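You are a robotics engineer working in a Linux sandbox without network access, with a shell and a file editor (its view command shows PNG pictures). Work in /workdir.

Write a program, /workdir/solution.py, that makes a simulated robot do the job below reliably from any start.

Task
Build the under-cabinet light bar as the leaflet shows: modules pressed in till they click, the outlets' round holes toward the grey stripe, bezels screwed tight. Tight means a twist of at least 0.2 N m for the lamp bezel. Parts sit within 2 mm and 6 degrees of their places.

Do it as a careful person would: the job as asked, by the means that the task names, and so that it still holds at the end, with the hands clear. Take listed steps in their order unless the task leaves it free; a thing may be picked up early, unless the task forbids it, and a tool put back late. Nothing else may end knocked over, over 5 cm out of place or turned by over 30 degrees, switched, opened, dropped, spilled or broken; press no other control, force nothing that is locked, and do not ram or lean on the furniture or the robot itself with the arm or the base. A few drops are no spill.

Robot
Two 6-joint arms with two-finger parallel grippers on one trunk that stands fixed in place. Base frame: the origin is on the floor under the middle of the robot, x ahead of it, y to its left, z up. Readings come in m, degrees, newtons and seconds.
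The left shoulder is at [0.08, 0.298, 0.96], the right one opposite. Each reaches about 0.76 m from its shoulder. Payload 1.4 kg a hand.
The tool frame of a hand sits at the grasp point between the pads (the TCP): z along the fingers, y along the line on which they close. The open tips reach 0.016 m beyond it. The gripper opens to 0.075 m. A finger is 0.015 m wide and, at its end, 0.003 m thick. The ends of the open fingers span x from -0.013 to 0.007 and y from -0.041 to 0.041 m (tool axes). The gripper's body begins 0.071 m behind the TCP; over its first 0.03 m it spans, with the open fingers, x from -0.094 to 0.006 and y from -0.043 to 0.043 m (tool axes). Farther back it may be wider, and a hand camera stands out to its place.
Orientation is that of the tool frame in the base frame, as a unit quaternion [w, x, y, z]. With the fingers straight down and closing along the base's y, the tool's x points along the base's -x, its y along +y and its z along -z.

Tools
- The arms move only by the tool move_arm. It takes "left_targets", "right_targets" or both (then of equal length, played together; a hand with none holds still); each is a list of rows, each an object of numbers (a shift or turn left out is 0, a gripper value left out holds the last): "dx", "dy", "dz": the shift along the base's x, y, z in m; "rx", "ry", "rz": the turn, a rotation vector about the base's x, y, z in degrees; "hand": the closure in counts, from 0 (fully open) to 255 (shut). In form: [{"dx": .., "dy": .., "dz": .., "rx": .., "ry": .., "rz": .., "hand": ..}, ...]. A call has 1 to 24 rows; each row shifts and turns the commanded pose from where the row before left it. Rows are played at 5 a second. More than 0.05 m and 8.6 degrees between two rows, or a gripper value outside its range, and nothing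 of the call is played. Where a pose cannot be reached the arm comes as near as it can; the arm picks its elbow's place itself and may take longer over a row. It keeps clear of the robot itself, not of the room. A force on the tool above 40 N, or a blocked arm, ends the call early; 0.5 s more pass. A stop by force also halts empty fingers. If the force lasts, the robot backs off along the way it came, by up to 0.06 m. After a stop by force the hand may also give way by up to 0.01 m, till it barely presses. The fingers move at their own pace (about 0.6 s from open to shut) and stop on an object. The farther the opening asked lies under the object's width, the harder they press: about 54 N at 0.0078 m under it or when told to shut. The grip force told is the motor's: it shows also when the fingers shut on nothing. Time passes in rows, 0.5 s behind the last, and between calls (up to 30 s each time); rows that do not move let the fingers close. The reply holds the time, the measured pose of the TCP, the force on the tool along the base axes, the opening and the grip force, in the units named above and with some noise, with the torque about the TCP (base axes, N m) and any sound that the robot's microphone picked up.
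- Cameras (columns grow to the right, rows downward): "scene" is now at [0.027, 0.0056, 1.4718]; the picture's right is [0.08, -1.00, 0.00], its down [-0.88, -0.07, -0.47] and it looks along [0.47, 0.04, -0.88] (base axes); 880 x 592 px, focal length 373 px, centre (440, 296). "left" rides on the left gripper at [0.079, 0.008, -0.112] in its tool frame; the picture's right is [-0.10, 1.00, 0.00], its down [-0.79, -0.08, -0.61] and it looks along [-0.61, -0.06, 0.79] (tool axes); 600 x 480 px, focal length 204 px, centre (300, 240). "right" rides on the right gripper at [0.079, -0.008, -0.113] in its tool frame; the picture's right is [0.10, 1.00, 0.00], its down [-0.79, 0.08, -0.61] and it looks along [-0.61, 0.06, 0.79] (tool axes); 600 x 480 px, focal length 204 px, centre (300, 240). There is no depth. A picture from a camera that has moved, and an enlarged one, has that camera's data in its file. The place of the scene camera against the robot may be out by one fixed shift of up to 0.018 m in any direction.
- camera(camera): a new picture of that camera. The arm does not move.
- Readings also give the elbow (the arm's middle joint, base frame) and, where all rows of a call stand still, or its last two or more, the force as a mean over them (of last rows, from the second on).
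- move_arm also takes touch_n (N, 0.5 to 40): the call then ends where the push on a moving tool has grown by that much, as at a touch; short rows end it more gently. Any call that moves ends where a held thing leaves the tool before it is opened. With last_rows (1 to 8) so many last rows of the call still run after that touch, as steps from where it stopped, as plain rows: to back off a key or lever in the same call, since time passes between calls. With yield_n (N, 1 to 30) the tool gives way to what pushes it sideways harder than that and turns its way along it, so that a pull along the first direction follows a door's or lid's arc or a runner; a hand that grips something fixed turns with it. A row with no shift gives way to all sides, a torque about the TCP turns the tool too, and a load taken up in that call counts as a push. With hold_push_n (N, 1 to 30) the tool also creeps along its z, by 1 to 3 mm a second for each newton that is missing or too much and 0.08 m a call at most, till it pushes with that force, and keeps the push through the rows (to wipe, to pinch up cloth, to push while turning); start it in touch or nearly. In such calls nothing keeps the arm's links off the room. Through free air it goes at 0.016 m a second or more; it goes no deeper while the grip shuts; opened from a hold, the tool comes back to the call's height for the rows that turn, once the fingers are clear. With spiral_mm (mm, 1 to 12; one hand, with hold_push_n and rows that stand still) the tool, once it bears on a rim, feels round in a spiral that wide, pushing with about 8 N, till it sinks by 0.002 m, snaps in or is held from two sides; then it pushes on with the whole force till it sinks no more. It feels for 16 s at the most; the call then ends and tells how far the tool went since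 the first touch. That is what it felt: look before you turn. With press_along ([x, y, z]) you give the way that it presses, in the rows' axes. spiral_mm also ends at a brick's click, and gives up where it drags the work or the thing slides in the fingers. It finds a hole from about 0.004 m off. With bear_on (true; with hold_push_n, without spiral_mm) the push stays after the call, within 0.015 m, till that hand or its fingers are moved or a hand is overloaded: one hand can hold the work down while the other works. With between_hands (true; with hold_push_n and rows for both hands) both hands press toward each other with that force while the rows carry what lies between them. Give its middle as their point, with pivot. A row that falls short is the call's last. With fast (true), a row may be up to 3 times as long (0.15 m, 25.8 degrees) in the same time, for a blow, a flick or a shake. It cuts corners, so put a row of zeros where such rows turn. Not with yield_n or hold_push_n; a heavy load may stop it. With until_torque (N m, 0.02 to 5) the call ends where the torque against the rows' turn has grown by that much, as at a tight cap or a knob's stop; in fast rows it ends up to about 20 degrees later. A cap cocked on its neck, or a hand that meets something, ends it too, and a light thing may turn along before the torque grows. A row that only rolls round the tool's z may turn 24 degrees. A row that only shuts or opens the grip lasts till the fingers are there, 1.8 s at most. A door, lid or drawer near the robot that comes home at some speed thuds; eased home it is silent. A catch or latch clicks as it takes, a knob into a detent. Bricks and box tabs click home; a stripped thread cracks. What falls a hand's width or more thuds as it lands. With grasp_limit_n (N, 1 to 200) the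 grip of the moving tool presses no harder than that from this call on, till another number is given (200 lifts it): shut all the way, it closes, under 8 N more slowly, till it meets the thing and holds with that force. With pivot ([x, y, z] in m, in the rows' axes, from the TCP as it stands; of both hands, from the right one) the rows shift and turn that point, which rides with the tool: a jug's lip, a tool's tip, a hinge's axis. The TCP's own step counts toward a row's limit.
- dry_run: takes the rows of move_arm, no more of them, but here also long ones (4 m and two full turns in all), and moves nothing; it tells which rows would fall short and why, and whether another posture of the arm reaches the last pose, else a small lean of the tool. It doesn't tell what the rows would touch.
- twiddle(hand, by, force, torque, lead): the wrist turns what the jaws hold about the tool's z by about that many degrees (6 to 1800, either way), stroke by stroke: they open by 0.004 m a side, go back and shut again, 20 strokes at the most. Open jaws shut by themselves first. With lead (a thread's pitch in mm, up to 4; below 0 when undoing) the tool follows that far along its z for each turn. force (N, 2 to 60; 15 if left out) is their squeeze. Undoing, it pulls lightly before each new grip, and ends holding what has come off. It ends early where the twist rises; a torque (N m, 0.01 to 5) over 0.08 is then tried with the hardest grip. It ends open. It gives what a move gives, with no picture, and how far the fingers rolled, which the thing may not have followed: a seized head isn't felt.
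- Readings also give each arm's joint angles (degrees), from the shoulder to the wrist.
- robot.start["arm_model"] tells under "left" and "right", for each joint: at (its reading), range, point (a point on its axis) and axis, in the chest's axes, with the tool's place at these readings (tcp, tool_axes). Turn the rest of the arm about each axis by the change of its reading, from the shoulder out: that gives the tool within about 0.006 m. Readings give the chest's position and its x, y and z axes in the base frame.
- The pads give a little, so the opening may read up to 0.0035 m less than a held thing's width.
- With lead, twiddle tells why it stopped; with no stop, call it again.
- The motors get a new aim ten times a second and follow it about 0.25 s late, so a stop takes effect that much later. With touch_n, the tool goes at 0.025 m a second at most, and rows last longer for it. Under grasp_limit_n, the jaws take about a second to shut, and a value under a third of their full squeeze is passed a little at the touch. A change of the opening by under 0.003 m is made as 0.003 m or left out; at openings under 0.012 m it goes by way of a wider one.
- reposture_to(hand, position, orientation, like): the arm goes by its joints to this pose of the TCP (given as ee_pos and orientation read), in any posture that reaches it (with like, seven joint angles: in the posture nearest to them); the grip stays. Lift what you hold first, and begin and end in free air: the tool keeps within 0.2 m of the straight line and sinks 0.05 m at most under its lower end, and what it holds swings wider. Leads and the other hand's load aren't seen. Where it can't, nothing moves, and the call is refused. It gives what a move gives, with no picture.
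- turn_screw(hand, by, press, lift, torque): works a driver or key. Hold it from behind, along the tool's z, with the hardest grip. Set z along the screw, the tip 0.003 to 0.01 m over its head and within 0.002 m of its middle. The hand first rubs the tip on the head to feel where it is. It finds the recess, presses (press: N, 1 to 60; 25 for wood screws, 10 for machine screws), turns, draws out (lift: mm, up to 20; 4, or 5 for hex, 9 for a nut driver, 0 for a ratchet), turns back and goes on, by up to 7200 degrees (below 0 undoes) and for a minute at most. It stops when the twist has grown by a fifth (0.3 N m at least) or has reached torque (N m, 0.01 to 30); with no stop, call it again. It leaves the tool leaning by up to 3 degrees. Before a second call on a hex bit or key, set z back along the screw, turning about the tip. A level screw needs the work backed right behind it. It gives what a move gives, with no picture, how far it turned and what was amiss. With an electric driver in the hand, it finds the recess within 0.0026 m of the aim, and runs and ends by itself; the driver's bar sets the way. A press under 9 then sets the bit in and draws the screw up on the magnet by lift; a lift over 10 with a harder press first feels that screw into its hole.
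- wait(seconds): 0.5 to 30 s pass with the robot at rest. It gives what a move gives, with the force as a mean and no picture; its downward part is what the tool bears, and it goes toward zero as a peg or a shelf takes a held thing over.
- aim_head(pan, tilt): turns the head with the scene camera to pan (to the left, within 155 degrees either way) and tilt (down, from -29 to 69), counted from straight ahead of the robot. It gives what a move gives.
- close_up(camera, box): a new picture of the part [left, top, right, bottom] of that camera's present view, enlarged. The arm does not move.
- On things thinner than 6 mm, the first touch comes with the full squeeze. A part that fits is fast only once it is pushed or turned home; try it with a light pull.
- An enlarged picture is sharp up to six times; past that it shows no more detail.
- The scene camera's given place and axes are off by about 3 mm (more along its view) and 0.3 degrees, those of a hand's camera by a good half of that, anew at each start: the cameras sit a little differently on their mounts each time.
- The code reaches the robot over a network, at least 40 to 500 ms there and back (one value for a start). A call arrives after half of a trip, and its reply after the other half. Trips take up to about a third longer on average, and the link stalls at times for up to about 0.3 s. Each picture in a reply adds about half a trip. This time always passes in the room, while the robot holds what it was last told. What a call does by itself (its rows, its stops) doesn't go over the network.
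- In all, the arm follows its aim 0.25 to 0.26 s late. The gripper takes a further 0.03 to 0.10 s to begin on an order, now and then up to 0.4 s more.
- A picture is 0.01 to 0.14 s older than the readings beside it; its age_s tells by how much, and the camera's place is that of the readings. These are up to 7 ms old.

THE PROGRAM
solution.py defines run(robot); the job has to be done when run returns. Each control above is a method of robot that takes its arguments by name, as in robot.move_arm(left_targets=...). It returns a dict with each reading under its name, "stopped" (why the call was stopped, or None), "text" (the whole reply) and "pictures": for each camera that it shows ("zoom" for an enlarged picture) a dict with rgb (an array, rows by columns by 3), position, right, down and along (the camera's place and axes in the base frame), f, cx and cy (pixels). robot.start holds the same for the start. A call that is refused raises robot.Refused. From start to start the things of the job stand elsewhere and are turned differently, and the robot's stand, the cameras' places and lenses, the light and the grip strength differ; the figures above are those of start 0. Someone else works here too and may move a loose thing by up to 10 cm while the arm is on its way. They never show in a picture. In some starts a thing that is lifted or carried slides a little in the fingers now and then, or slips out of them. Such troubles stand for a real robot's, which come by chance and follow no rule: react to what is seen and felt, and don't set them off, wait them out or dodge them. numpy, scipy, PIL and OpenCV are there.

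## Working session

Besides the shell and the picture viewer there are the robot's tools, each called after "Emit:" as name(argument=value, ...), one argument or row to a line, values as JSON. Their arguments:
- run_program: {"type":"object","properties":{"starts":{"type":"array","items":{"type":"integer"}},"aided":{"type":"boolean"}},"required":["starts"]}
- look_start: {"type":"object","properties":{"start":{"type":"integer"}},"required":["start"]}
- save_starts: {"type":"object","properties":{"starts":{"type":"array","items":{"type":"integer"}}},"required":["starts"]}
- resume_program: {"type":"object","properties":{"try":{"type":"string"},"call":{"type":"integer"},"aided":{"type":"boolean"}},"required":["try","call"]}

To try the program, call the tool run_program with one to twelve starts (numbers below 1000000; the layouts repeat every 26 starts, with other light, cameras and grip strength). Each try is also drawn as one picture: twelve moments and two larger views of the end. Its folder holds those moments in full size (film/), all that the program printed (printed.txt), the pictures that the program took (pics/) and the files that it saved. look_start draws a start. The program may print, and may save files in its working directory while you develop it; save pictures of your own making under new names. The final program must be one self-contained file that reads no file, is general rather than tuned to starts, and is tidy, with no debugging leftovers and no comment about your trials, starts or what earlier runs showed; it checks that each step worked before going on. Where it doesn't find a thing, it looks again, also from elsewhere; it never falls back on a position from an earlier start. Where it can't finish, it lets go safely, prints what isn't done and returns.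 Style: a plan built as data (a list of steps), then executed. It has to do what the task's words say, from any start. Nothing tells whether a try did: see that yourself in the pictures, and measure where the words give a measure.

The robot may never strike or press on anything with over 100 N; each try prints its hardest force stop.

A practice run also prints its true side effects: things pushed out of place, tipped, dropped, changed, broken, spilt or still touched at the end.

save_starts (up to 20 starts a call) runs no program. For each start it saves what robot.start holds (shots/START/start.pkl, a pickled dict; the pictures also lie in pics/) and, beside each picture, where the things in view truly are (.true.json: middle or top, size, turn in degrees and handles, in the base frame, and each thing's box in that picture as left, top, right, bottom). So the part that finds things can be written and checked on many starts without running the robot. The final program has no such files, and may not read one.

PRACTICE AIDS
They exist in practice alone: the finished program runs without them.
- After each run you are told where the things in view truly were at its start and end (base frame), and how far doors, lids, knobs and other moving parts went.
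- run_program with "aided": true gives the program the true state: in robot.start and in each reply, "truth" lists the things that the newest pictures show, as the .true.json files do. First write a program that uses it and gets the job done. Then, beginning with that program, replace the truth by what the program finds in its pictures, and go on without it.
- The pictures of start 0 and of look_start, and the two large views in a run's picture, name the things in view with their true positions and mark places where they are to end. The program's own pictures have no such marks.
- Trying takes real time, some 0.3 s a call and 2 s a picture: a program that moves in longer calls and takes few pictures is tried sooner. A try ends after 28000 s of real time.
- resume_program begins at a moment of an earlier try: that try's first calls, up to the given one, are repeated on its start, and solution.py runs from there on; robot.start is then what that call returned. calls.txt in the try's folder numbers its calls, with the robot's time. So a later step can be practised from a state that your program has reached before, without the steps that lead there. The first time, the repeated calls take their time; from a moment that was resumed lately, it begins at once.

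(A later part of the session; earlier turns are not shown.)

```bash
cd /workdir; cat src/f_survey.py src/h_bench.py
```

```text
# ---------------------------------------------------------------- the table seen from the head

AREA_X, AREA_Y = (0.16, 0.86), (-0.60, 0.60)
MAP_SCALE = 1400
OUTLINES = [("lens", 10.05, 180, ("lamp", "reflector", "lens")), ("bezel", 39, 180, ("bezel",)),
            ("outlet", 32.05, 7.5, ("outlet",)), ("cover", 29.9, 5, ("cover",))]
LEAST_MATCH = {"lamp": 0.55, "reflector": 0.38, "lens": 0.65, "bezel": 0.47, "outlet": 0.42, "cover": 0.45}
HALF_TURN = upright(0, 0, 0, 180)


class Part:
    """A loose part. Its form is its kind when it is upright, else the way in which it has fallen.

    It is checked once that form is certain. An outlet's or a cover's yaw may be out by a half turn till it is sure.
    """

    def __init__(self, form, pose, facing=1.0, checked=False):
        self.kind = FALLS[form].kind if form in FALLS else form
        self.form, self.pose, self.checked, self.belief, self.set_downs = form, pose, checked, 0.0, 0
        self.weigh(facing)

    @property
    def sure(self):
        return self.checked and self.belief > 0.3

    @property
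    def standing(self):
        return self.form == self.kind and self.pose[2, 3] < TABLE_Z + 1.5 * MM and lean_of(self.pose) < 2

    @property
    def middle(self):
        return apply(self.pose, SHAPES[self.form].middle)

    def near(self, other, distance):
        return norm((self.middle - other.middle)[:2]) < distance

    def weigh(self, facing):
        """Adds what a picture tells of the way it faces. Tells whether the pose stays."""
        belief = self.belief + facing
        self.pose, self.belief = self.pose if belief >= 0 else self.pose @ HALF_TURN, min(abs(belief), 1.5)
        return belief >= 0


def overhead(pictures, camera_pose):
    """The head's pictures joined into one that looks straight down from the same eye."""
    eye, axes = camera_pose[:3, 3], np.array([[0.0, -1, 0], [-1, 0, 0], [0, 0, -1]])
    f, centre = MAP_SCALE * (eye[2] - TABLE_Z), MAP_SCALE * np.array([AREA_Y[1] - eye[1], AREA_X[1] - eye[0]])
    size = tuple(int(MAP_SCALE * np.ptp(span)) for span in (AREA_Y, AREA_X))
    rgb = np.zeros((size[1], size[0], 3), np.uint8)

    def lens(focal, middle):
        return np.array([[focal, 0, middle[0] - 0.5], [0, focal, middle[1] - 0.5], [0, 0, 1]])

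    for picture in pictures:
        warp = lens(picture.f, picture.centre) @ camera_pose[:3, :3].T @ axes @ np.linalg.inv(lens(f, centre))
        cv2.warpPerspective(picture.rgb, warp, size, rgb, cv2.INTER_LINEAR | cv2.WARP_INVERSE_MAP,
                            cv2.BORDER_TRANSPARENT)
    return Picture("map", {"rgb": rgb, "f": f, "cx": centre[0], "cy": centre[1], "position": eye,
                           "right": axes[:, 0], "down": axes[:, 1], "along": axes[:, 2]})


def search_outline(view, samples, height, yaws, count):
    """The best upright poses anywhere on the table for level edges at one height."""
    field = cv2.resize(cv2.GaussianBlur(view.field(), (0, 0), 1.0), None, fx=0.5, fy=0.5,
                       interpolation=cv2.INTER_AREA)
    eye = view.read[:3, 3]
    scale = view.f / (eye[2] - height) / 2
    scores = []
    for yaw in yaws:
        points, tangents = ((samples[:, k:k + 3] @ turn(2, yaw).T)[:, 1::-1] * -1 for k in (0, 3))
        pixels = np.rint(points * scale).astype(int)
        half = abs(pixels).max(0)
        template = np.zeros((2 * half[1] + 1, 2 * half[0] + 1, 4), np.float32)
        code = edge_code(np.c_[tangents[:, 1], -tangents[:, 0]], samples[:, 9]) / len(samples)
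        np.add.at(template, tuple((pixels + half).T[::-1]), code)
        padded = cv2.copyMakeBorder(field, half[1], half[1], half[0], half[0], cv2.BORDER_CONSTANT)
        scores.append(cv2.matchTemplate(padded, template, cv2.TM_CCORR))
    scores = np.array(scores)
    best = scores.max(0)
    found = []
    for row, column in peaks(best, count, 15):
        y, x = eye[1::-1] - (np.array([column, row]) + 0.5 - view.centre / 2) / scale
        found.append((best[row, column], x, y, yaws[scores[:, row, column].argmax()]))
    return found


def slide(view, edges, pose, span):
    """The pose moved along its y to where the edges (camera axes) suit the picture best."""
    steps = np.arange(-span, span + 1)[:, None] * MM * pose[:3, 1]
    return shifted(pose, steps[shift_scores(view, edges, steps @ view.read[:3, :3]).argmax()])


def find_bar(view, built, about=0.0):
    """The housing's pose, turned about so: found by its level edges, and lengthwise by those that run across."""
    level = built.samples[(abs(built.samples[:, 2]) < 7 * MM) & (built.samples[:, 9] != 0)]
    yaw = search_outline(view, level, BAR_Z, about + np.arange(-60, 61, 3), 1)[0][3]
    _, x, y, yaw = search_outline(view, level, BAR_Z, yaw + np.arange(-2, 2.1), 1)[0]
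    pose = upright(x, y, BAR_Z, yaw)
    seen = inverse(view.read) @ pose
    edges = visible_edges(view, built, seen)
    return slide(view, edges[abs(edges[:, 3:6] @ seen[:3, 1]) < 0.7], pose, 0 if built is BAR else 80)


def match_shape(view, shape, x, y, yaws, span, blockers, step=1):
    """Score and pose of the best fit of a whole shape that lies on the table with its middle near a place."""
    back, origin = inverse(view.read), frame(shape.middle * (-1, -1, 0))
    steps = np.arange(-span, span + 0.1, step) * MM
    shifts = np.array([(a, b, 0) for a in steps for b in steps])
    best = (0.0, None)
    for yaw in yaws:
        pose = upright(x, y, TABLE_Z, yaw) @ origin
        edges = visible_edges(view, shape, back @ pose, blockers)
        if len(edges) > 40:
            scores = shift_scores(view, edges, shifts @ back[:3, :3].T)
            if scores.max() > best[0]:
                best = (float(scores.max()), shifted(pose, shifts[scores.argmax()]))
    return best


def match_forms(view, kind, x, y, span, blockers):
    """Score and best fit for each way in which such a part can lie near a place."""
    for form in [kind] + [name for name, fall in FALLS.items() if fall.kind == kind]:
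        shape = WHOLE.get(form, SHAPES[form])
        even = kind in ROUND and abs(shape.rest[2, 2]) > 0.99
        _, pose = match_shape(view, shape, x, y, [180] if even else np.arange(0, 360, 7.5), span, blockers, 1.5)
        if pose is not None:
            yaws = [180] if even else yaw_of(pose) + np.arange(-6, 7, 2)
            score, pose = match_shape(view, shape, *apply(pose, shape.middle)[:2], yaws, 2, blockers, 0.5)
            yield score, Part(form, pose, 0)


def colours(picture, pose, points):
    """Colours at points (mm) of a thing whose pose is given in the camera's axes."""
    return picture.sample(picture.project(apply(pose, np.array(points, float) * MM))[None])[0]


def ring(radius, z):
    return [(radius * math.cos(a), radius * math.sin(a), z) for a in np.arange(12) * np.pi / 6]


def patch(x, y, z, count=5):
    return list(itertools.product(*(np.linspace(np.min(v), np.max(v), count if np.ptp(v) else 1) for v in (x, y, z))))


def tint(rgb, table):
    """Brightness, warmth and greenness of colours against the table's."""
    red, green, blue = np.moveaxis(np.log(np.asarray(rgb, np.float32) + 4) - np.log(table + 4), -1, 0)
    return (red + green + blue) / 3, red - blue, green - (red + blue) / 2


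def colour_fits(kind, shade):
    """Whether a thing's colours, given by shade for points on it, suit this kind."""
    def grey(points, darkest):
        light, warmth, green = np.median(shade(points), 1)
        return light > darkest and warmth < -0.2 and abs(green) < 0.12

    if kind == "bezel":
        return np.median(shade(ring(8, 39))[0]) < np.median(shade(ring(21, 39))[0]) - 0.6
    if kind == "cover":
        return grey(patch((-35, 35), (-3, 3), 30), -0.8)
    if kind == "outlet":
        return grey(patch((-17, 17), (-12, 12), 32, 2) + patch(0, (-14, 14), 32, 2), -1.2)
    z = 18 if kind == "lamp" else 12
    light, _, green = shade(patch((-9, 9), (-9, 9), z, 9))
    yellow = np.percentile(green, 92) - np.percentile(green, 10) > 0.1 and np.median(light) > 0
    even = np.ptp(np.percentile(np.r_[light, shade(ring(14, 11))[0]], (8, 92))) < 0.25 and np.median(light) > 0.1
    if kind == "lamp":
        return yellow and grey(ring(15, 15.6), -0.2)
    if kind == "lens":
        return even and not yellow and grey(ring(14, 11), 0.1)
    return not even and not yellow and np.median(shade(ring(17.8, 10.9))[1]) < -0.1


def module_kind(shade, eye):
    """Which module it is; eye is the camera's place in the module's axes."""
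    if np.median(shade(patch((-9, 9), (-6, 6), 35))[2]) < -0.12:
        return "switch"
    if abs(eye[0]) > abs(eye[1]):
        side = patch(math.copysign(21, eye[0]), (-12, 12), 26.5)
    else:
        side = patch((-15, 15), math.copysign(17.5, eye[1]), 26.5)
    light = np.median(shade(side)[0]) + np.median(shade(patch((-17, 17), (-12, 12), 32, 2))[0])
    return "outlet" if light > 0.48 else "usb"


def slot_sense(picture, pose, eye):
    """Which way a cover faces, by whether the slot's two edges show on its near side."""
    bands = [np.log(colours(picture, pose, patch(x, math.copysign(7.75, eye[1]), (3, 19))) + 6)
             for x in ((-17.5, -15.5), (-10, -8), (8, 10), (15.5, 17.5))]
    contrast = min(np.percentile(abs(a - b).max(1), 65) for a, b in (bands[:2], bands[2:]))
    slot = np.clip((contrast - 0.15) * 10, -1, 1) * np.clip(abs(eye[1]) * 6 - 0.8, 0, 1)
    return -np.sign(eye[1]) * slot * (1 if slot > 0 else np.clip(abs(unit(eye[:2])[1]) * 4 - 2.2, 0, 1))


def seam_sense(picture, pose, eye):
    """Which way a cover faces, by the seam on its near end: that lies toward its closed side."""
    across = np.linspace(-3.5, 3.5, 29)
    face = colours(picture, pose, [(math.copysign(40, eye[0]), y, z) for z in range(6, 21) for y in across])
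    profile = np.log(face.mean(1) + 6).reshape(-1, len(across)).mean(0)
    ridge = abs(2 * profile[3:-3] - profile[:-6] - profile[6:])
    behind, ahead = ridge[:8].max(), ridge[-8:].max()
    return 3 * (ahead - behind) / (ahead + behind + 0.08) * np.clip(abs(eye[0]) * 5 - 1, 0, 1)


def facing(kind, picture, pose):
    """Above 0 if an outlet's hole or a cover's slot is where its shape has it, below 0 if opposite."""
    if kind == "outlet":
        ahead, behind = (np.sort(colours(picture, pose, patch((6.5 * s, 10 * s), (-1.5, 1.5), 32)).mean(1))[12]
                         for s in (1, -1))
        return float((behind - ahead) / (max(ahead, behind) + 5))
    if kind == "cover":
        eye = unit(inverse(pose)[:3, 3] - (0, 0, 15 * MM))
        return float(slot_sense(picture, pose, eye) + (seam_sense(picture, pose, eye) if picture.hand else 0))
    return 1.0


def yaw_by_stripe(view, bar):
    """The housing's yaw at which its x points away from the grey stripe."""
    yaw = wrap(yaw_of(bar), 180)
    seen = inverse(view.read) @ upright(*bar[:3, 3], yaw)
    side = [np.median(colours(view, seen, patch(-40, (-200, 200), z, 40))) for z in range(-22, -7)]
    return yaw if min(side) < 0.8 * np.median(side) else yaw + 180


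def table_colour(view, bar):
    seen = inverse(view.read) @ frame(bar[:3, 3])
    for depth in (-60, 250):
        found = colours(view, seen, patch((-300, depth), (-BAR_END, BAR_END), -33, 20))
        if found.any(1).mean() > 0.5:
            break
    return np.median(found[found.any(1)], 0)


def find_parts(view, bar):
    """Every upright part on the table, the clearest first."""
    back, table = inverse(view.read), table_colour(view, bar)
    blockers = [(BAR, back @ bar, 1 * MM)]
    found = []
    for outline, height, step, kinds in OUTLINES:
        samples = SHAPES[outline].samples
        top = samples[(abs(samples[:, 2] - height * MM) < 0.2 * MM) & (samples[:, 5] == 0)]
        places = search_outline(view, top, TABLE_Z + height * MM, np.arange(0, 180, step), 30)
        for (score, x, y, yaw), kind in itertools.product(places, kinds):
            if score < 0.3 or (abs(apply(inverse(bar), (x, y, 0))[:2]) < (45 * MM, (BAR_END + 16) * MM)).all():
                continue
            yaws = [0] if kind in ROUND else yaw + step * np.array([-0.35, 0, 0.35])
            score, pose = match_shape(view, SHAPES[kind], x, y, yaws, 5 if kind == "lamp" else 3, blockers)

            def shade(points):
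                return np.array(tint(colours(view, back @ pose, points), table))

            if score > LEAST_MATCH[kind] and colour_fits(kind, shade):
                name = module_kind(shade, inverse(back @ pose)[:3, 3]) if kind == "outlet" else kind
                if name == "usb" and abs(facing("outlet", view, back @ pose)) > 0.5:
                    name = "outlet"
                found.append((score, Part(name, pose, facing(name, view, back @ pose))))
    parts = []
    for _, part in sorted(found, key=lambda entry: -entry[0]):
        if not any(part.near(other, 33 * MM) for other in parts):
            parts.append(part)
    return parts


def blank(image, view, shape, pose, border):
    """Wipes a thing's outline, and so many pixels round it, off an image that matches the view."""
    outline = cv2.convexHull(view.project(apply(inverse(view.read) @ pose, shape.corners)).astype(np.int32))
    cv2.fillConvexPoly(image, outline, 0)
    cv2.polylines(image, [outline], True, 0, 2 * border)


def find_strays(view, kind, things, expected):
    """Parts of a kind, lying in any way, that would account for edges off the known things; the likeliest first."""
    free = np.ones(view.rgb.shape[:2], np.float32)
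    for shape, pose in things:
        blank(free, view, shape, pose, 14 if np.ptp(shape.corners) > 0.2 else 4)
    view, eye, found = view.masked(free), view.read[:3, 3], []
    busy = cv2.GaussianBlur((view.field()[..., :2] ** 2).sum(2), (0, 0), 20)
    blockers = [(shape, inverse(view.read) @ pose, 1 * MM) for shape, pose in things[:1]]
    pixels = np.indices(busy.shape) - view.centre[::-1, None, None]
    x, y = eye[:2, None, None] - pixels * (eye[2] - TABLE_Z - 12 * MM) / view.f
    nearness = 1 / (1 + ((x - expected[0]) ** 2 + (y - expected[1]) ** 2) / 0.4 ** 2)
    for spot in map(tuple, peaks(busy * nearness ** 3, 5, 31)):
        options = list(match_forms(view, kind, x[spot], y[spot], 15, blockers))
        log("  stray?", "%d %d busy %.3f" % (x[spot] * 1000, y[spot] * 1000, busy[spot]), *["%s %.2f" % (p.form[len(kind):], s) for s, p in options])  #D
        score, part = max(options, key=lambda option: option[0], default=(0, None))
        found.append((score * nearness[spot], part))
    return [part for score, part in sorted(found, key=lambda option: -option[0]) if score > 0.3]


def find_clutter(view, bar, parts):
    """Heights of the coloured things that lie on the table, over the overhead picture's pixels."""
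    coloured = abs(tint(cv2.GaussianBlur(view.image, (0, 0), 2), table_colour(view, bar))[2]) > 0.1
    coloured[:, ndimage.binary_dilation(coloured.mean(0) > 0.5, iterations=8)] = False
    coloured = cv2.morphologyEx(coloured.astype(np.uint8), cv2.MORPH_OPEN, np.ones((5, 5), np.uint8))
    for part in parts:
        blank(coloured, view, SHAPES[part.form], part.pose, 12)
    return coloured * np.float32(0.016)


def find_leaflet(view, bar):
    """The pose of the leaflet's foot: the nearest long straight edge behind the housing."""
    level = LEAFLET.samples[:, 2] == 0
    lines = [line for line in search_outline(view, LEAFLET.samples[level], TABLE_Z, np.arange(-6, 6.1, 0.5), 60)
             if line[1] > bar[0, 3] + 0.1]
    _, x, y, yaw = min((line for line in lines if line[0] > 0.75 * lines[0][0]), key=lambda line: line[1],
                       default=(0, AREA_X[1], 0, 0))
    foot, sides = upright(x, y, TABLE_Z, yaw), LEAFLET.samples[~level]
    seen = inverse(view.read) @ foot
    edges = np.c_[apply(seen, sides[:, :3]), sides[:, 3:6] @ seen[:3, :3].T, sides[:, [9, 11]]]
    return slide(view, edges, foot, 200)
# ---------------------------------------------------------------- keeping track of the table

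CALIBRATION_VIEWS = [(0.45, 0.16, 0.88, -10, 15), (0.56, 0.16, 0.88, -20, 38), (0.50, 0.18, 0.87, 40, 15),
                     (0.47, 0.20, 0.87, -85, 20), (0.36, 0.17, 0.87, -30, 25), (0.46, 0.16, 0.86, -20, 0)]
HIGH_VIEWS = [(0.42, 0.2, 0.9, -15, 0), (0.52, 0.2, 0.95, -15, 18), (0.3, 0.12, 0.92, -75, 10)]
HEAD_AIMS = [(0, 56), (10, 50), (-10, 62)]
TILES = list(itertools.product([(0.5, 0.84), (0.18, 0.53)], [(0.15, 0.58), (-0.2, 0.2), (-0.58, -0.15)]))
NUDGED = (1.5, 1.5, 0.3)
FOUND, CLEAR, HOUSING_FOUND = 0.42, 0.62, 0.56
CLEARANCE, UNSEEN = 28 * MM, 25 * MM


def mirrored(side, x, y, z, heading, tilt):
    """A tool pose that is given for the left arm, for either arm."""
    sign = 1 if side == "left" else -1
    return frame((x, y * sign, z), attitude(heading * sign, tilt))


class Bench:
    """Knows what lies where, and moves the hands about above it."""

    def __init__(self, robot):
        self.robot, self.tracker = robot, Tracker()
        self.arms = {side: Arm(robot, self.tracker, side) for side in SIDES}
        self.arm, self.calibrated = self.arms[SIDES[0]], False
        self.needed, self.parts, self.missed = collections.Counter(), [], collections.deque(maxlen=5)
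        self.clutter, self.leaflet, self.mishaps = None, None, []

    def things(self, *without):
        loose = [(SHAPES[part.form], part.pose) for part in self.parts if part not in without]
        return [(self.tracker.built, self.tracker.bar()), (LEAFLET, self.leaflet), *loose]

    def room(self, *without, built=None):
        """The table without some of the parts, and with the housing as it is or will be built."""
        shifts = {side: self.tracker.state[SHIFT_STATE[side]] * MM for side in SIDES}
        more = [(built, self.tracker.bar())] if built else []
        return Room(self.clutter, self.things(*without) + more, self.mishaps, shifts)

    def calibrate(self):
        """Finds the housing and uses it to learn the arms' and cameras' errors."""
        tracker, arms = self.tracker, list(self.arms.values())
        move_both(*arms, *(arm.sweep(PARK_JOINTS[arm.side]) for arm in arms))
        for pan, tilt in HEAD_AIMS:
            self.robot.aim_head(pan=pan, tilt=tilt)
            picture = self.head_picture()
            tracker.place_bar(find_bar(overhead([picture], picture.read), BAR), (30, 30, 5))
            if tracker.fit([picture], "bar", 6) >= 0.5:
                break
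        else:
            raise Trouble("the housing isn't to be seen")
        fitted = collections.Counter()
        for view in CALIBRATION_VIEWS:
            move_both(*arms, *(arm.sweep(arm.wanted(mirrored(arm.side, *view))) for arm in arms))
            for arm in arms:
                span, rolls = [(40, np.arange(-8, 9, 2)), (25, np.arange(-6, 7, 2)), (20, (0,)), (10, (0,))][
                    min(3, fitted[arm.side])]
                fitted[arm.side] += tracker.fit([arm.picture()], "bar", span, rolls, least=0.6) >= 0.6
        move_both(*arms, *(arm.sweep(PARK_JOINTS[arm.side]) for arm in arms))
        log("calibrated", dict(fitted), tracker.state[BAR_STATE], tracker.state[SCENE_STATE])  #D
        if min(fitted[side] for side in SIDES) < 3:
            tracker.reset()
            raise Trouble("the hand cameras don't make out the housing")
        self.calibrated = True

    def head_picture(self):
        return Picture("scene", self.robot.camera(camera="scene")["pictures"]["scene"])

    def head_view(self):
        """The table as the head sees it, in detail. The housing's place is brought up to date."""
        tracker, whole = self.tracker, self.head_picture()
        pictures, eye = [whole], tracker.camera(whole)
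        for xs, ys in TILES:
            corners = whole.project(apply(inverse(eye), list(itertools.product(xs, ys, (TABLE_Z, BAR_Z)))))
            low, high = (np.clip(corner, 0, whole.size).round() for corner in (corners.min(0), corners.max(0)))
            pictures.append(Picture("scene", enlarge(self.robot, "scene", low, high)))
        view, fresh = overhead(pictures, eye), tracker.twin()
        fresh.place_bar(find_bar(view, tracker.built, round(yaw_of(tracker.bar()))), (8, 8, 1.5))
        tracker.loosen(BAR_STATE, (3, 3, 0.7))
        shares = fresh.fit(pictures, "bar", 14), tracker.fit(pictures, "bar", 14)
        log("head: bar %.2f %.2f" % shares, fresh.state[BAR_STATE], tracker.state[BAR_STATE])  #D
        if shares[0] > shares[1] + 0.03:
            tracker.state, tracker.cov = fresh.state, fresh.cov
        if tracker.built is BAR:
            tracker.state[BAR_STATE][2] = yaw_by_stripe(view, tracker.bar())
        return view

    def hand_views(self):
        """Stretches of the table as the hand cameras see them from high up."""
        for view, side in itertools.product(HIGH_VIEWS, SIDES):
            arm = self.call_up(side)
            self.travel(arm, mirrored(side, *view))
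            whole = arm.picture()
            self.tracker.fit([whole], "bar", 14, least=0.7)
            boxes = [(whole.size * (left, 0), whole.size * (left + 0.5, 0.5)) for left in (0.05, 0.45)]
            halves = [Picture(side, enlarge(self.robot, side, *box)) for box in boxes]
            yield overhead(halves, self.tracker.camera(whole))

    def misses(self, part):
        """How often such a part was sought in vain at this place."""
        return sum(other.kind == part.kind and other.near(part, 12 * MM) for other in self.missed)

    def lacking(self):
        return self.needed - collections.Counter(part.kind for part in self.parts if self.misses(part) < 2)

    def note_parts(self, found):
        """Adds the new ones among the parts found, as far as they are needed."""
        known = self.parts + [part for part in found if not any(part.near(other, 28 * MM) for other in self.parts)]
        known.sort(key=lambda part: (self.misses(part), not part.checked))
        self.parts = [part for kind, count in self.needed.items()
                      for part in [other for other in known if other.kind == kind][:count]]
        log("survey", len(found), *["%s(%d,%d)%s" % (p.form, *p.pose[:2, 3] * 1000, "" if p.sure else "?" if p.checked else "!") for p in self.parts])  #D

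    def note_strays(self, view):
        """Seeks what is still lacking as having fallen, near where the last trouble was."""
        self.parts = [part for part in self.parts if self.misses(part) < 2]
        for kind in self.lacking():
            strays = find_strays(view, kind, self.things(), (self.mishaps or [self.tracker.bar()])[-1][:2, 3])
            self.note_parts([part for part in strays if self.misses(part) < 2][:1])

    def survey(self):
        """Looks for all parts that are still to be fitted: with the head, and if need be with the hands."""
        for arm in self.arms.values():
            self.park(arm)
        self.tracker.forget()
        view = self.head_view()
        bar = self.tracker.bar()
        found = find_parts(view, bar)
        for part in found:
            part.checked = self.clutter is None or any(old.checked and old.near(part, 12 * MM) for old in self.parts)
        self.parts, self.leaflet = [part for part in self.parts if not part.standing], find_leaflet(view, bar)
        self.note_parts(found)
        self.note_strays(view)
        self.clutter = find_clutter(view, bar, found + self.parts)
        keep(view.rgb, "survey")  #D
        views = self.hand_views()
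        while self.lacking() and (view := next(views, None)):
            keep(view.rgb, "survey")  #D
            self.note_parts(find_parts(view, self.tracker.bar()))
            self.note_strays(view)

    def travel(self, arm, goal):
        """Goes up as far as is needed to clear things, across, and straight down to the goal."""
        tracker, room, start = self.tracker, self.room(), arm.pose()
        if norm((goal - start)[:2, 3]) > 60 * MM:
            room.top = room.top.clip(TABLE_Z + UNSEEN)
        points, loaded = [finger_points(arm.gap), body_points(arm.side)], tracker.holder == arm.side
        if loaded:
            points += [apply(tracker.part(), hull) for hull in tracker.shape.hulls]
        for level in np.arange(min(start[2, 3], goal[2, 3], 0.96), 0.97, 0.012):
            ends = raised(start, max(0, level - start[2, 3])), raised(goal, max(8 * MM, level - goal[2, 3]))
            way = np.array([tracker.tool(arm.side, q, 0) for q in np.linspace(*map(arm.wanted, ends), 60)])
            if room.headroom(way, np.vstack(points), 12).min() > CLEARANCE:
                break
        if level > start[2, 3] + 2 * MM:
            arm.go(ends[0], 15 * MM, rest=2)
        arm.follow(arm.sweep(arm.wanted(ends[1]), arm.wanted(ends[0]), pace=0.5 if loaded else 0.8), rest=2)
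        arm.follow(arm.line(goal, ends[1], 10 * MM))

    def park(self, arm):
        if abs(arm.q - PARK_JOINTS[arm.side]).max() > 8:
            self.travel(arm, self.tracker.tool(arm.side, PARK_JOINTS[arm.side], 0))

    def call_up(self, side):
        """One arm, with the other one out of its way."""
        self.park(self.arms[SIDES[side == SIDES[0]]])
        self.arm = self.arms[side]
        return self.arm

    def find_housing(self, pictures, spot):
        """Fits the housing near its known place; a fit that is far off at a spot in view must be clearly better."""
        tracker, far = self.tracker, self.tracker.twin()
        share = tracker.fit(pictures, "bar", 8, least=HOUSING_FOUND)
        if tracker.holder and 0.05 < share < 0.78:
            far.loosen(BAR_STATE, (4, 4, 1))
            other = far.fit(pictures, "bar", 22, (-4, -2, 0, 2, 4), HOUSING_FOUND, max(0.65, share + 0.06))
            jump = norm(apply(far.seen(pictures[0], "bar") @ inverse(tracker.seen(pictures[0], "bar")), spot) - spot)
            log("  far %.2f %.2f jump %.1f" % (share, other, jump * 1000))  #D
            if other > share + np.interp(jump / MM, (0, 10), (0.01, 0.06)):
                tracker.state, tracker.cov, share = far.state, far.cov, other
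        return share

    def look(self, arm, span, wide=False, rolls=(0,)):
        """Fits the followed part, and in a wide look the housing too.

        Returns the enlarged picture and the shares of the part's and the housing's edges that were found.
        """
        tracker, corners = self.tracker, self.tracker.shape.corners
        pictures = [arm.picture()] if wide else []
        middle = apply(tracker.seen(arm.view(), "part"), corners.mean(0))
        pictures.append(arm.picture(middle, 0.05 if wide else np.ptp(corners, axis=0).max() / 2 + (10 + span) * MM))
        housing = self.find_housing(pictures, middle) if wide else 0.0
        share = tracker.fit(pictures[-1:], "part", span, rolls, least=FOUND)
        shown(tracker, pictures, share, housing, wide)  #D
        return pictures[-1], share, housing

    def viewpoints(self, place, axis=None):
        """Arms and poses that show a place from several sides; an axis is one to look along."""
        room, options = self.room(), []
        for side, back in itertools.product(SIDES, (-0.08, -0.04, 0.0, 0.05, 0.1, 0.15, 0.2)):
            away, mount = outward(side, place), self.tracker.mounts[side]
            angles = np.array(list(itertools.product(heading_of(away) + np.arange(-90, 91, 15), (-10, 5, 20, 35, 50))))
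            poses = np.array([frame(place[:3, 3] - back * away + (0, 0, 0.09), attitude(*pair)) for pair in angles])
            eyes, seen = poses @ mount, (np.linalg.inv(poses) @ place)[:, :3, 3]
            rays = unit(place[:3, 3] - eyes[:, :3, 3])
            sights = place[:3, 3] - np.arange(0.06, 0.18, 0.01)[:, None, None] * rays
            costs = room.cost(side, poses, OPEN) + 20 * abs(back) - (0 if axis is None else 8 * abs(rays @ axis))
            costs += 6 * hand_shape(OPEN).hides(seen, mount[:3, 3], 6 * MM) + 3 * (abs(angles[:, 1] - 20) > 20)
            costs += 8 * (room.height(sights, 4) > sights[..., 2]).any(0)
            costs += NOWHERE * ((rays * eyes[:, :3, 2]).sum(1) < 0.77)
            options += [(cost, side, pose, ray) for cost, pose, ray in zip(costs, poses, rays) if cost < 20]
        options.sort(key=lambda option: option[0])
        while options:
            _, side, pose, ray = options[0]
            yield side, pose
            options = [option for option in options if option[3] @ ray < 0.9]
```

```bash
cd /workdir; cat src/i_handler.py src/k_main.py
```

```text
# ---------------------------------------------------------------- taking up and setting down

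GRIP = {"cover": 40, "reflector": 25, "lens": 25, "bezel": 25}
FULL_GRIP = 200


def squeezed(form, held):
    """Where a part ends up in the tool frame once the pads have squared and centred it."""
    closing = held[1, :3] * (1, 1, 0)
    if form not in ROUND:
        closing[0 if form in ONE_WAY else abs(closing[:2]).argmin()] = 0
    swing = np.cross(held[:3, :3] @ unit(closing), (0, 1, 0))
    rotation = rot(unit(swing) * math.asin(min(1.0, norm(swing)))) @ held[:3, :3]
    pinch = np.array([0, 0, PINCH_HEIGHT[form] + 4]) * MM
    return frame(apply(held, pinch) * (1, 0, 1) - rotation @ pinch, rotation)


def likeliest_form(tracker, picture, part):
    """The form and pose that account for the most edges; what was thought so far counts a little more."""
    view, options = overhead([picture], tracker.camera(picture)), []
    blockers = [(tracker.built, inverse(view.read) @ tracker.bar(), 1 * MM)]
    for _, guess in [(0, part), *match_forms(view, part.kind, *part.middle[:2], 24, blockers)]:
        probe = tracker.twin()
        probe.follow(WHOLE.get(guess.form, SHAPES[guess.form]), guess.pose, (3, 3, 0.3, 1, 1, 4))
        share = probe.fit([picture], "part", 6, least=0.3)
        merit = (share - 1 / 3) * probe.edges(picture, "part")[:, 7].sum()
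        log("  examine", guess.form, rel(guess.pose)[[0, 1, 5]], "%.2f %.2f %.1f" % (_, share, merit))  #D
        merit = merit * (1.1 if guess.form == part.form else 1) + 5 * (guess is part)
        options.append((merit, guess.form, probe.part()))
    return max(options, key=lambda option: option[0])[1:]


class Handler(Bench):
    """Takes parts up and sets them down."""

    def __init__(self, robot, plan):
        super().__init__(robot)
        self.plan, self.step = plan, plan[0]
        self.held, self.held_gap, self.errands_left = None, 0.0, 14

    def sight(self, arm, part):
        """Finds a loose part exactly. Tells whether it lies as was thought."""
        rolls = (0,) if part.form in ROUND else (-6, -3, 0, 3, 6)
        picture, share, _ = self.look(arm, 14, wide=True, rolls=rolls)
        if share < FOUND:
            self.missed.append(part)
            if part.standing:
                part.checked = False
            else:
                self.parts.remove(part)
            raise Trouble(f"the {part.kind} isn't where it was")
        pose = self.tracker.part()
        sense = facing(part.form, picture, self.tracker.seen(picture, "part"))
        log("  sighted", part.form, rel(inverse(part.pose) @ pose), "facing %.2f" % sense)  #D
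        moved, part.pose = norm(pose[:3, 3] - part.pose[:3, 3]), pose
        return part.weigh(sense) and part.sure and moved < 10 * MM

    def watch(self, part):
        unrest = (0.1, 0, 0) if part.standing else (1, 1.5, 1.5) if part.form in FALLS else (3, 4, 4)
        self.tracker.follow(SHAPES[part.form], part.pose, (6, 6, *unrest, 0 if part.form in ROUND else 5))

    def examine(self, arm, part):
        """Tries all the ways in which a part can lie. It is checked once that bears out what was thought."""
        tracker = self.tracker
        tracker.forget()
        tracker.fit([arm.picture()], "bar", 8, least=0.7)
        picture = arm.picture(apply(inverse(tracker.camera(arm.view())), part.middle), 0.07)
        stash(self, part, picture)  #D
        form, pose = likeliest_form(tracker, picture, part)
        part.checked, part.belief = form == part.form, 0.0
        part.form, part.pose = form, upright(*pose[:2, 3], TABLE_Z, yaw_of(pose))

    def inspect(self, part):
        """Looks at a part from close by till it is clear how it lies and which way it faces.

        If that stays in doubt, the likeliest way is taken; taking it up and fitting it then put that to the test.
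        """
        axis = part.pose[:3, 1] if part.form == "cover" else None
        for side, pose in itertools.islice(self.viewpoints(part.pose, axis), 5):
            arm = self.call_up(side)
            arm.spread(OPEN)
            self.travel(arm, pose)
            if not part.checked:
                self.examine(arm, part)
            self.watch(part)
            self.sight(arm, part)
            if part.sure:
                return
        log("  GUESSED", part.form)  #D
        part.checked, part.belief = True, 0.6

    def take(self, part, grasp):
        """Takes up a part. Returns the arm, or nothing if the part turned out to lie otherwise."""
        arm, tracker, form = self.call_up(grasp.side), self.tracker, part.form
        hold = grasp_pose(form, grasp.heading, grasp.tilt, grasp.bank, grasp.short)
        away = turn(2, grasp.heading) @ turn(0, grasp.bank)[:, 2]
        top = height_of(form) - PINCH_HEIGHT[form] * MM
        square = is_square(form, grasp)

        def tool(up):
            return tracker.part() @ shifted(hold, up * away)

        self.watch(part)
        arm.spread(grasp.opening)
        self.travel(arm, tool(top + 22 * MM))
        if not self.sight(arm, part) or self.room().reach(arm.side, tool(0)[None])[1] < 3:
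            return None
        self.settle(arm, tool(top + 6 * MM), (4, 2.5, 5))
        arm.go(tool(0), 5 * MM)
        self.look(arm, 3)
        self.settle(arm, tool(0), (1.8 if grasp.tilt > 44 else 3, 3.5, 3.5 if form in FALLS else 1.7))
        if not square:
            arm.shut(6)
        arm.shut(GRIP.get(part.kind, FULL_GRIP))
        log("  shut", "%.1f" % (arm.gap * 1000))  #D
        if not -4.5 * MM < arm.gap - width_of(form, grasp.heading) < 2 * MM:
            part.checked = False
            raise Trouble(f"the fingers didn't get hold of the {part.kind}")
        spread = (1.5, 1.5, 1.5, 1.5, 1.5, 1.5) if square else (6, 4, 4, 4, 8, 4)
        tracker.follow(SHAPES[form], squeezed(form, inverse(arm.pose()) @ tracker.part()), spread, arm.side)
        self.parts.remove(part)
        self.held, self.held_gap = part, arm.gap
        arm.rise(25 * MM)
        self.check_hold(arm, 4 if square else 12)
        return arm

    def settle(self, arm, pose, within):
        """Comes down on a pose till the tool is so near (mm): along the heading, the closing line and upward."""
        axes = np.array([np.cross(pose[:3, 1], (0, 0, 1)), pose[:3, 1], (0, 0, 1)])
        for tries in range(7):
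            miss = axes @ (arm.pose() - pose)[:3, 3] / MM
            log("  settle", miss)  #D
            if (abs(miss) < np.array(within) * (1 + 0.2 * max(0, tries - 1))).all():
                return
            if miss[2] < -0.7 * within[2]:
                arm.go(raised(pose, 8 * MM), 6 * MM, rest=1)
            arm.go(pose, 6 * MM)
        raise Trouble(f"the {arm.side} hand doesn't come to rest where it should")

    def find_held(self, arm, span=4):
        """Finds how the part lies in the fingers now, and tells whether that worked."""
        if self.look(arm, span)[1] >= 0.55:
            return True
        self.tracker.loosen(PART_STATE, (5, 5, 5, 6, 6, 6))
        return self.look(arm, 14, rolls=(-10, 0, 10))[1] >= FOUND

    def check_hold(self, arm, span=4):
        if arm.gap < self.held_gap - 5 * MM or not self.find_held(arm, span):
            raise Trouble(f"the {self.held.kind} isn't in the fingers as it should be")

    def tool_for(self, pose):
        """The tool's pose that gives the held part this one."""
        return pose @ inverse(self.tracker.part())

    def probe(self, arm, built):
        """A twin of the tracker, to look past the held part at another one."""
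        tracker, probe = self.tracker, self.tracker.twin()
        probe.built = built.joined(tracker.shape, inverse(tracker.bar()) @ arm.pose() @ tracker.part())
        return probe

    def release(self, arm, by=9 * MM):
        """Lets go; the tracker goes on following the part."""
        tracker = self.tracker
        arm.relax()
        pose = arm.pose() @ tracker.part()
        arm.spread(min(OPEN, arm.gap + by))
        tracker.follow(tracker.shape, pose, (1.5, 1.5, 1.5, 2, 2, 2))
        self.held = None

    def set_down(self, arm, place):
        part, tracker = self.held, self.tracker
        self.travel(arm, self.tool_for(raised(place, 16 * MM)))
        tracker.loosen(PART_STATE, np.ones(6))
        self.find_held(arm)
        arm.go(self.tool_for(raised(place, 3 * MM)), 4 * MM, rest=1)
        arm.bear([(self.tool_for(place), force * DOWN) for force in (1, 2, 3)], tracker.part()[:3, 3], rest=2)
        self.release(arm, OPENING[part.form] * MM - arm.gap)
        pose = tracker.part()
        log("  set down", rel(inverse(place) @ pose))  #D
        part.checked &= lean_of(place) < 5
        if lean_of(place) > 45 and part.form in FALLS:
            then = FALLS[part.form].then
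            part.form, pose = then, pose @ SHAPES[part.form].rest @ inverse(SHAPES[then].rest)
        part.pose = upright(*pose[:2, 3], TABLE_Z, yaw_of(pose))
        self.parts.append(part)
        arm.rise(TABLE_Z + height_of(part.form) + 31 * MM - arm.pose()[2, 3])

    def put_by(self, arm, step=None):
        """Sets the held part down where it can be taken up well; a fallen one turned, if this hold allows it."""
        step = step or next(other for other in [self.step, *reversed(self.plan)] if other.kind == self.held.kind)
        room, bar, form, held = self.room(), self.tracker.bar(), self.held.form, self.tracker.part()
        if form in FALLS:
            costs, places = turn_costs(room, arm.side, form, bar, inverse(held)[None])
            log("  turn cost %.1f" % costs.min(initial=NOWHERE))  #D
            if costs.min(initial=NOWHERE) < NOWHERE:
                return self.set_down(arm, places[costs.argmin()])
        onward = onward_costs(room, step, form, bar)
        for lean in (0, 6, 12, 20):
            cost, place = choose_spot(room, bar, arm.side, form, held, onward, lean)
            if lean: log("  LEAN", lean, cost)  #D
            if cost < NOWHERE:
                return self.set_down(arm, place)
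        log("  ANY SPOT")  #D
        return self.set_down(arm, any_spot(room, bar, arm.side, form, held))

    def choose(self, step):
        """The part that suits a step best, and the grasp for it."""
        bar, options = self.tracker.bar(), []
        for part in self.parts:
            if part.kind == step.kind:
                room = self.room(part)
                onward = onward_costs(room, step, part.form, bar)
                grasp = choose_grasp(room, part.form, part.pose, onward, part.set_downs)
                options.append((grasp.cost - 6 * part.pose[1, 3], part, grasp))
        if not options:
            raise Trouble(f"no {step.kind} was found")
        _, part, grasp = min(options, key=lambda option: option[0])
        log("choose", part.form, rel(part.pose)[[0, 1, 5]], grasp.side, np.array([grasp.cost, grasp.opening * 1000, *grasp[3:]]))  #D
        return part, grasp

    def any_grasp(self, part, *without, built=None):
        return choose_grasp(self.room(part, *without, built=built), part.form, part.pose, dict.fromkeys(SIDES, 0))

    def obstacle(self, part, workable):
        """A neighbour to move away first, and its grasp, so that a part becomes workable without some of them."""
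        near = [other for other in self.parts if other is not part and other.near(part, 0.12)]
        for others in itertools.chain(*(itertools.combinations(near, count) for count in (1, 2, 3))):
            other = min(others, key=self.any_grasp)
            if (grasp := self.any_grasp(other)).cost < NOWHERE and workable(*others):
                log("obstacle", other.form, rel(other.pose)[[0, 1, 5]], grasp)  #D
                return other, grasp
        return None

    def make_way(self, part):
        """Moves a neighbour away that keeps the hands from a part."""
        obstacle = self.obstacle(part, lambda *others: self.any_grasp(part, *others).cost < NOWHERE)
        if not obstacle:
            raise Trouble(f"the {part.kind} is out of reach")
        self.bring_near(*obstacle)

    def go_for(self, part, grasp):
        """Does what comes next to get a part into a hand. Returns the arm once it holds the part."""
        if not part.sure:
            return self.inspect(part)
        if grasp.cost >= NOWHERE:
            return self.make_way(part)
        return self.take(part, grasp)

    def bring_near(self, part, grasp):
        """Does what comes next to move a part before the housing."""
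        if arm := self.go_for(part, grasp):
            self.put_by(arm)

    def hemmed_in(self):
        """The parts that could later be reached only close over loosely stacked ones, with grasps for now."""
        for part in self.parts:
            if part.pose[0, 3] > self.tracker.bar()[0, 3] and part.form in (*LOOSE, "bezel"):
                now, later = self.any_grasp(part), self.any_grasp(part, built=STACKS)
                if now.cost >= NOWHERE or later.cost > now.cost + 2.5:
                    log("gather", part.kind, rel(part.pose)[:2], now.cost, later.cost)  #D
                    yield part, now

    def gather(self):
        """Brings the hemmed-in parts before the housing."""
        for _ in range(12):
            part, grasp = next(self.hemmed_in(), (None, None))
            if part is None:
                return
            self.bring_near(part, grasp)

    def fetch(self, step):
        """Gets a part into a hand as a step or errand needs it. Returns the arm and the part's best like turn."""
        if easiest_of(onward_costs(self.room(*self.parts), step, step.kind, self.tracker.bar())) >= NOWHERE:
            raise Trouble(f"the place for the {step.kind} is out of reach")
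        for _ in range(16):
            part, grasp = self.choose(step)
            arm = self.go_for(part, grasp)
            if arm is None:
                continue
            if part.form in FALLS:
                self.put_by(arm, step)
                continue
            room, bar, folds = self.room(), self.tracker.bar(), SYMMETRY[step.kind]
            turns = np.array([upright(0, 0, 0, 360 * k / folds) for k in range(folds)])
            costs = step.costs(room, arm.side, bar, turns @ inverse(self.tracker.part()))
            allowed = detour_cost(step.kind, onward_costs(room, step, step.kind, bar), part.set_downs)
            allowed += (grasp.tilt / 30) ** 2 + 1
            log("  mount cost %.1f of %.1f" % (costs.min(), allowed), "held", rel(inverse(grasp_pose(step.kind, grasp.heading - skew_of(step.kind, grasp.heading), grasp.tilt)) @ inverse(self.tracker.part())))  #D
            deep = apply(inverse(self.tracker.part()), TIP)[2] < LOWEST_PINCH.get(step.kind, 0) * MM
            if costs.min() < allowed and is_square(step.kind, grasp) and not deep:
                return arm, turns[costs.argmin()]
            self.put_by(arm, step)
            part.set_downs += 1
        raise Trouble(f"no good hold on the {step.kind} was found")

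    def hardship(self, part, *without):
        """How hard it will be to take a part, by its pose, once the covers and modules are in."""
        built = assembled([step for step in self.plan if step.kind not in ROUND])
        return functools.partial(hardship_of, self.room(part, *without, built=built), part.form)

    def plan_sweep(self, part, *without):
        """The errand of drawing a part nearer, if a hand can do that."""
        bar = self.tracker.bar()
        sweep = Sweep(self.room(part, *without), bar, part, self.hardship(part, *without))
        log("far", part.kind, rel(part.pose)[:2], sweep.hardship(part.pose), len(without), [len(w) for w in sweep.ways.values()])  #D
        return sweep if easiest_of(onward_costs(sweep.room, sweep, sweep.kind, bar)) < 25 else None

    def sweep(self, arm, sweep):
        """Lowers the held cover behind a far part, and draws that nearer."""
        tracker, part = self.tracker, sweep.part
        _, start, shift = sweep.ways[arm.side][sweep.way_costs(arm.side, inverse(tracker.part())[None]).argmin()]
        log("  sweep", rel(start), shift * 1000)  #D
        self.travel(arm, self.tool_for(raised(start, 25 * MM)))
        tracker.loosen(PART_STATE, np.ones(6))
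        self.check_hold(arm)
        probe = self.probe(arm, tracker.built)
        probe.follow(SHAPES[part.form], part.pose, (6, 6, 0.1, 0, 0, 0))
        picture = arm.picture(apply(probe.seen(arm.view(), "part"), (0, 0, 0)), 0.05)
        share = probe.fit([picture], "part", 14, least=FOUND)
        shown(probe, [picture], share, 0, False)  #D
        if share < FOUND:
            raise Trouble(f"the far {part.kind} isn't where it was")
        start = shifted(start, (probe.part() - part.pose)[:3, 3] * (1, 1, 0))
        log("  swept from", (probe.part() - part.pose)[:3, 3] * 1000)  #D
        arm.go(self.tool_for(start), 5 * MM)
        self.settle(arm, self.tool_for(start), (3, 3, 2))
        for _ in range(2):
            arm.go(self.tool_for(shifted(start, shift)), 3 * MM)
        log("  swept to", rel(inverse(shifted(start, shift)) @ arm.pose() @ tracker.part()), arm.reply[arm.side + "_ft_force"])  #D
        part.pose = shifted(part.pose, shift - SWEEP_GAP * unit(shift))
        arm.rise(30 * MM)
        self.check_hold(arm, 12)

    def draw_in(self):
        """Uses a cover, before it is fitted, to draw in the round parts that lie too far out."""
        while self.errands_left:
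            behind = [part for part in self.parts if part.pose[0, 3] > self.tracker.bar()[0, 3] and part.form in ROUND]
            far = {part: cost for part in behind if (cost := self.hardship(part)(part.pose)) > 10}
            obstacles = (self.obstacle(part, functools.partial(self.plan_sweep, part))
                         for part, cost in far.items() if cost >= NOWHERE)
            errand = next(filter(None, itertools.chain(map(self.plan_sweep, far), obstacles)), None)
            if errand is None:
                return
            self.errands_left -= 1
            if isinstance(errand, Sweep):
                arm, _ = self.fetch(errand)
                self.sweep(arm, errand)
                self.put_by(arm)
                self.survey()
            else:
                self.bring_near(*errand)
# ---------------------------------------------------------------- the job

MOST_TROUBLES = 14


class Builder(Fitter):
    """Carries out the plan's steps, and picks up again after whatever goes wrong."""

    def __init__(self, robot, plan):
        super().__init__(robot, plan)
        self.done, self.placed = set(), {}
        self.troubles, self.doubts = collections.Counter(), collections.Counter()
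        self.informed, self.setbacks = False, (Trouble, ValueError, robot.Refused)

    def open_steps(self):
        return [step for step in self.plan if step.name not in self.done]

    def done_steps(self, but=None):
        return [step for step in self.plan if step.name in self.done and step is not but]

    def take_stock(self):
        self.tracker.built = assembled(self.done_steps())
        self.needed = collections.Counter(step.kind for step in self.open_steps() if step.name not in self.placed)

    def build(self):
        while steps := self.open_steps():
            try:
                if not self.informed:
                    self.regain()
                self.carry_out(steps[0])
                ckpt(self, len(self.done))  #D
            except self.setbacks as trouble:
                print(f"{steps[0].name}: {trouble}")
                self.informed = False
                self.mishaps.append(self.arm.pose())
                self.troubles[steps[0].name] += 1
                if isinstance(trouble, Astray):
                    self.give_up_seat()
                ckpt(self, "t%d" % sum(self.troubles.values()))  #D
                if self.troubles[steps[0].name] >= MOST_TROUBLES:
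                    return

    def carry_out(self, step):
        log("=====", step.name)  #D
        self.step = step
        if step.name in self.placed:
            self.return_to(step)
        else:
            for arm in self.arms.values():
                arm.clicks = 0
            if step.kind in ("lamp", "reflector"):
                self.gather()
            if step.kind == "cover":
                self.draw_in()
            arm, like = self.fetch(step)
            seat = step.seat @ like
            if step.base:
                self.check_base(arm, seat, step.base)
            step.place(self, arm, step.kind, seat)
            self.placed[step.name] = seat
        step.secure(self, self.arm, step.kind, self.placed[step.name])
        del self.placed[step.name]
        self.done.add(step.name)
        self.tracker.forget()
        self.take_stock()
        print(f"{step.name}: done")

    def check_base(self, arm, seat, base):
        """Takes up the step beneath again, if its part doesn't seem to lie as it was left."""
        if self.doubts[base.name] < 2 and not self.still_lies(arm, seat, base, self.done_steps(but=base)):
            self.doubts[base.name] += 1
            self.done.remove(base.name)
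            self.placed[base.name] = base.seat
            raise Trouble(f"the {base.name} needs another look")

    def return_to(self, step):
        """Makes sure that a part that was left in its seat is still there."""
        seat, inside = self.placed[step.name], ENTRIES[step.kind].inside
        side, pose = next(self.viewpoints(self.tracker.bar() @ seat), (None, None))
        if pose is None:
            raise Trouble(f"the {step.kind}'s seat can't be looked at")
        arm = self.call_up(side)
        arm.spread(OPEN)
        self.travel(arm, pose)
        play = (2, 2, inside / 2 + 1, 4, 4, 2)
        if step.kind in LOOSE or self.clicks:
            return
        if not self.inspect_seat(arm, step.kind, seat, play, inside + 0.5, inside / 3):
            raise Astray(f"the {step.kind} lies askew")

    def give_up_seat(self):
        """The part is to be taken up again from where it lies."""
        if self.tracker.holder == "bar":
            self.parts.append(Part(self.step.kind, self.tracker.bar() @ self.tracker.part(), checked=True))
        del self.placed[self.step.name]

    def free_hand(self):
        """Lets go of whatever is held where it can't fall, and lifts the hand clear."""
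        arm, step = self.arm, self.step
        arm.note(self.robot.wait(seconds=1))
        if self.held and arm.gap < self.held_gap - 5 * MM:
            log("LOST", self.held.kind, rel(arm.pose() @ self.tracker.part()))  #D
            if self.held.kind == step.kind and norm(self.offset(arm, step.seat)[:2, 3]) < 25 * MM:
                self.placed[step.name] = step.seat
            self.held = None
            self.tracker.forget()
        if self.held and self.held.kind == step.kind and self.entered(arm, step.kind, step.seat, 1.5):
            self.placed[step.name] = step.seat
            self.release(arm)
        elif self.held:
            self.put_by(arm)
        else:
            arm.spread(min(OPEN, arm.gap + 8 * MM))
        if arm.pose()[2, 3] < BAR_Z + 0.07:
            arm.rise(30 * MM)

    def regain(self):
        """Frees the hands and finds out anew where everything is."""
        self.free_hand()
        self.take_stock()
        if not self.calibrated:
            self.calibrate()
        self.survey()
        self.informed = True
        if not self.done and not self.troubles: ckpt(self, 0)  #D

    def withdraw(self):
        """Leaves both hands empty and clear of the work."""
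        for _ in range(3):
            try:
                self.free_hand()
                if self.calibrated:
                    self.park(self.arm)
                return
            except self.setbacks as trouble:
                print(f"withdrawing: {trouble}")


def make_plan():
    """The leaflet's steps. Seats are in the housing's axes: x away from the grey stripe, y to the left."""
    def seat(y, z, yaw=0):
        return upright(0, y * MM, z * MM, yaw)

    cover, click = (Fitter.slide_on, Fitter.push_flush), (Fitter.press_in, Fitter.click_home)
    plan = [Step("left end cover", "cover", seat(222.75, -30), *cover),
            Step("right end cover", "cover", seat(-222.75, -30, 180), *cover)]
    modules = [("first outlet", "outlet"), ("second outlet", "outlet"), ("USB module", "usb"), ("switch", "switch")]
    plan += [Step(name, kind, seat(y, -21.2, 180), *click) for (name, kind), y in zip(modules, POCKETS)]
    for kind, z, *how in (("lamp", 0, *click), ("reflector", 16.5, Fitter.lay_in, Fitter.check_lying),
                          ("lens", 23, Fitter.lay_on, Fitter.check_lying),
                          ("bezel", 0, Fitter.put_over, Fitter.screw_tight)):
        bases = plan[-3:] if plan[-1].kind in LOOSE else [None] * 3
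        plan += [Step(f"{where} {kind}", kind, seat(y, z), *how, base)
                 for where, y, base in zip(("left", "middle", "right"), SOCKETS, bases)]
    return plan


def run(robot):
    builder = Builder(robot, make_plan())
    builder.build()
    builder.withdraw()
    left = [step.name for step in builder.open_steps()]
    print(f"Not done: {', '.join(left)}." if left else "The light bar is built.")
```

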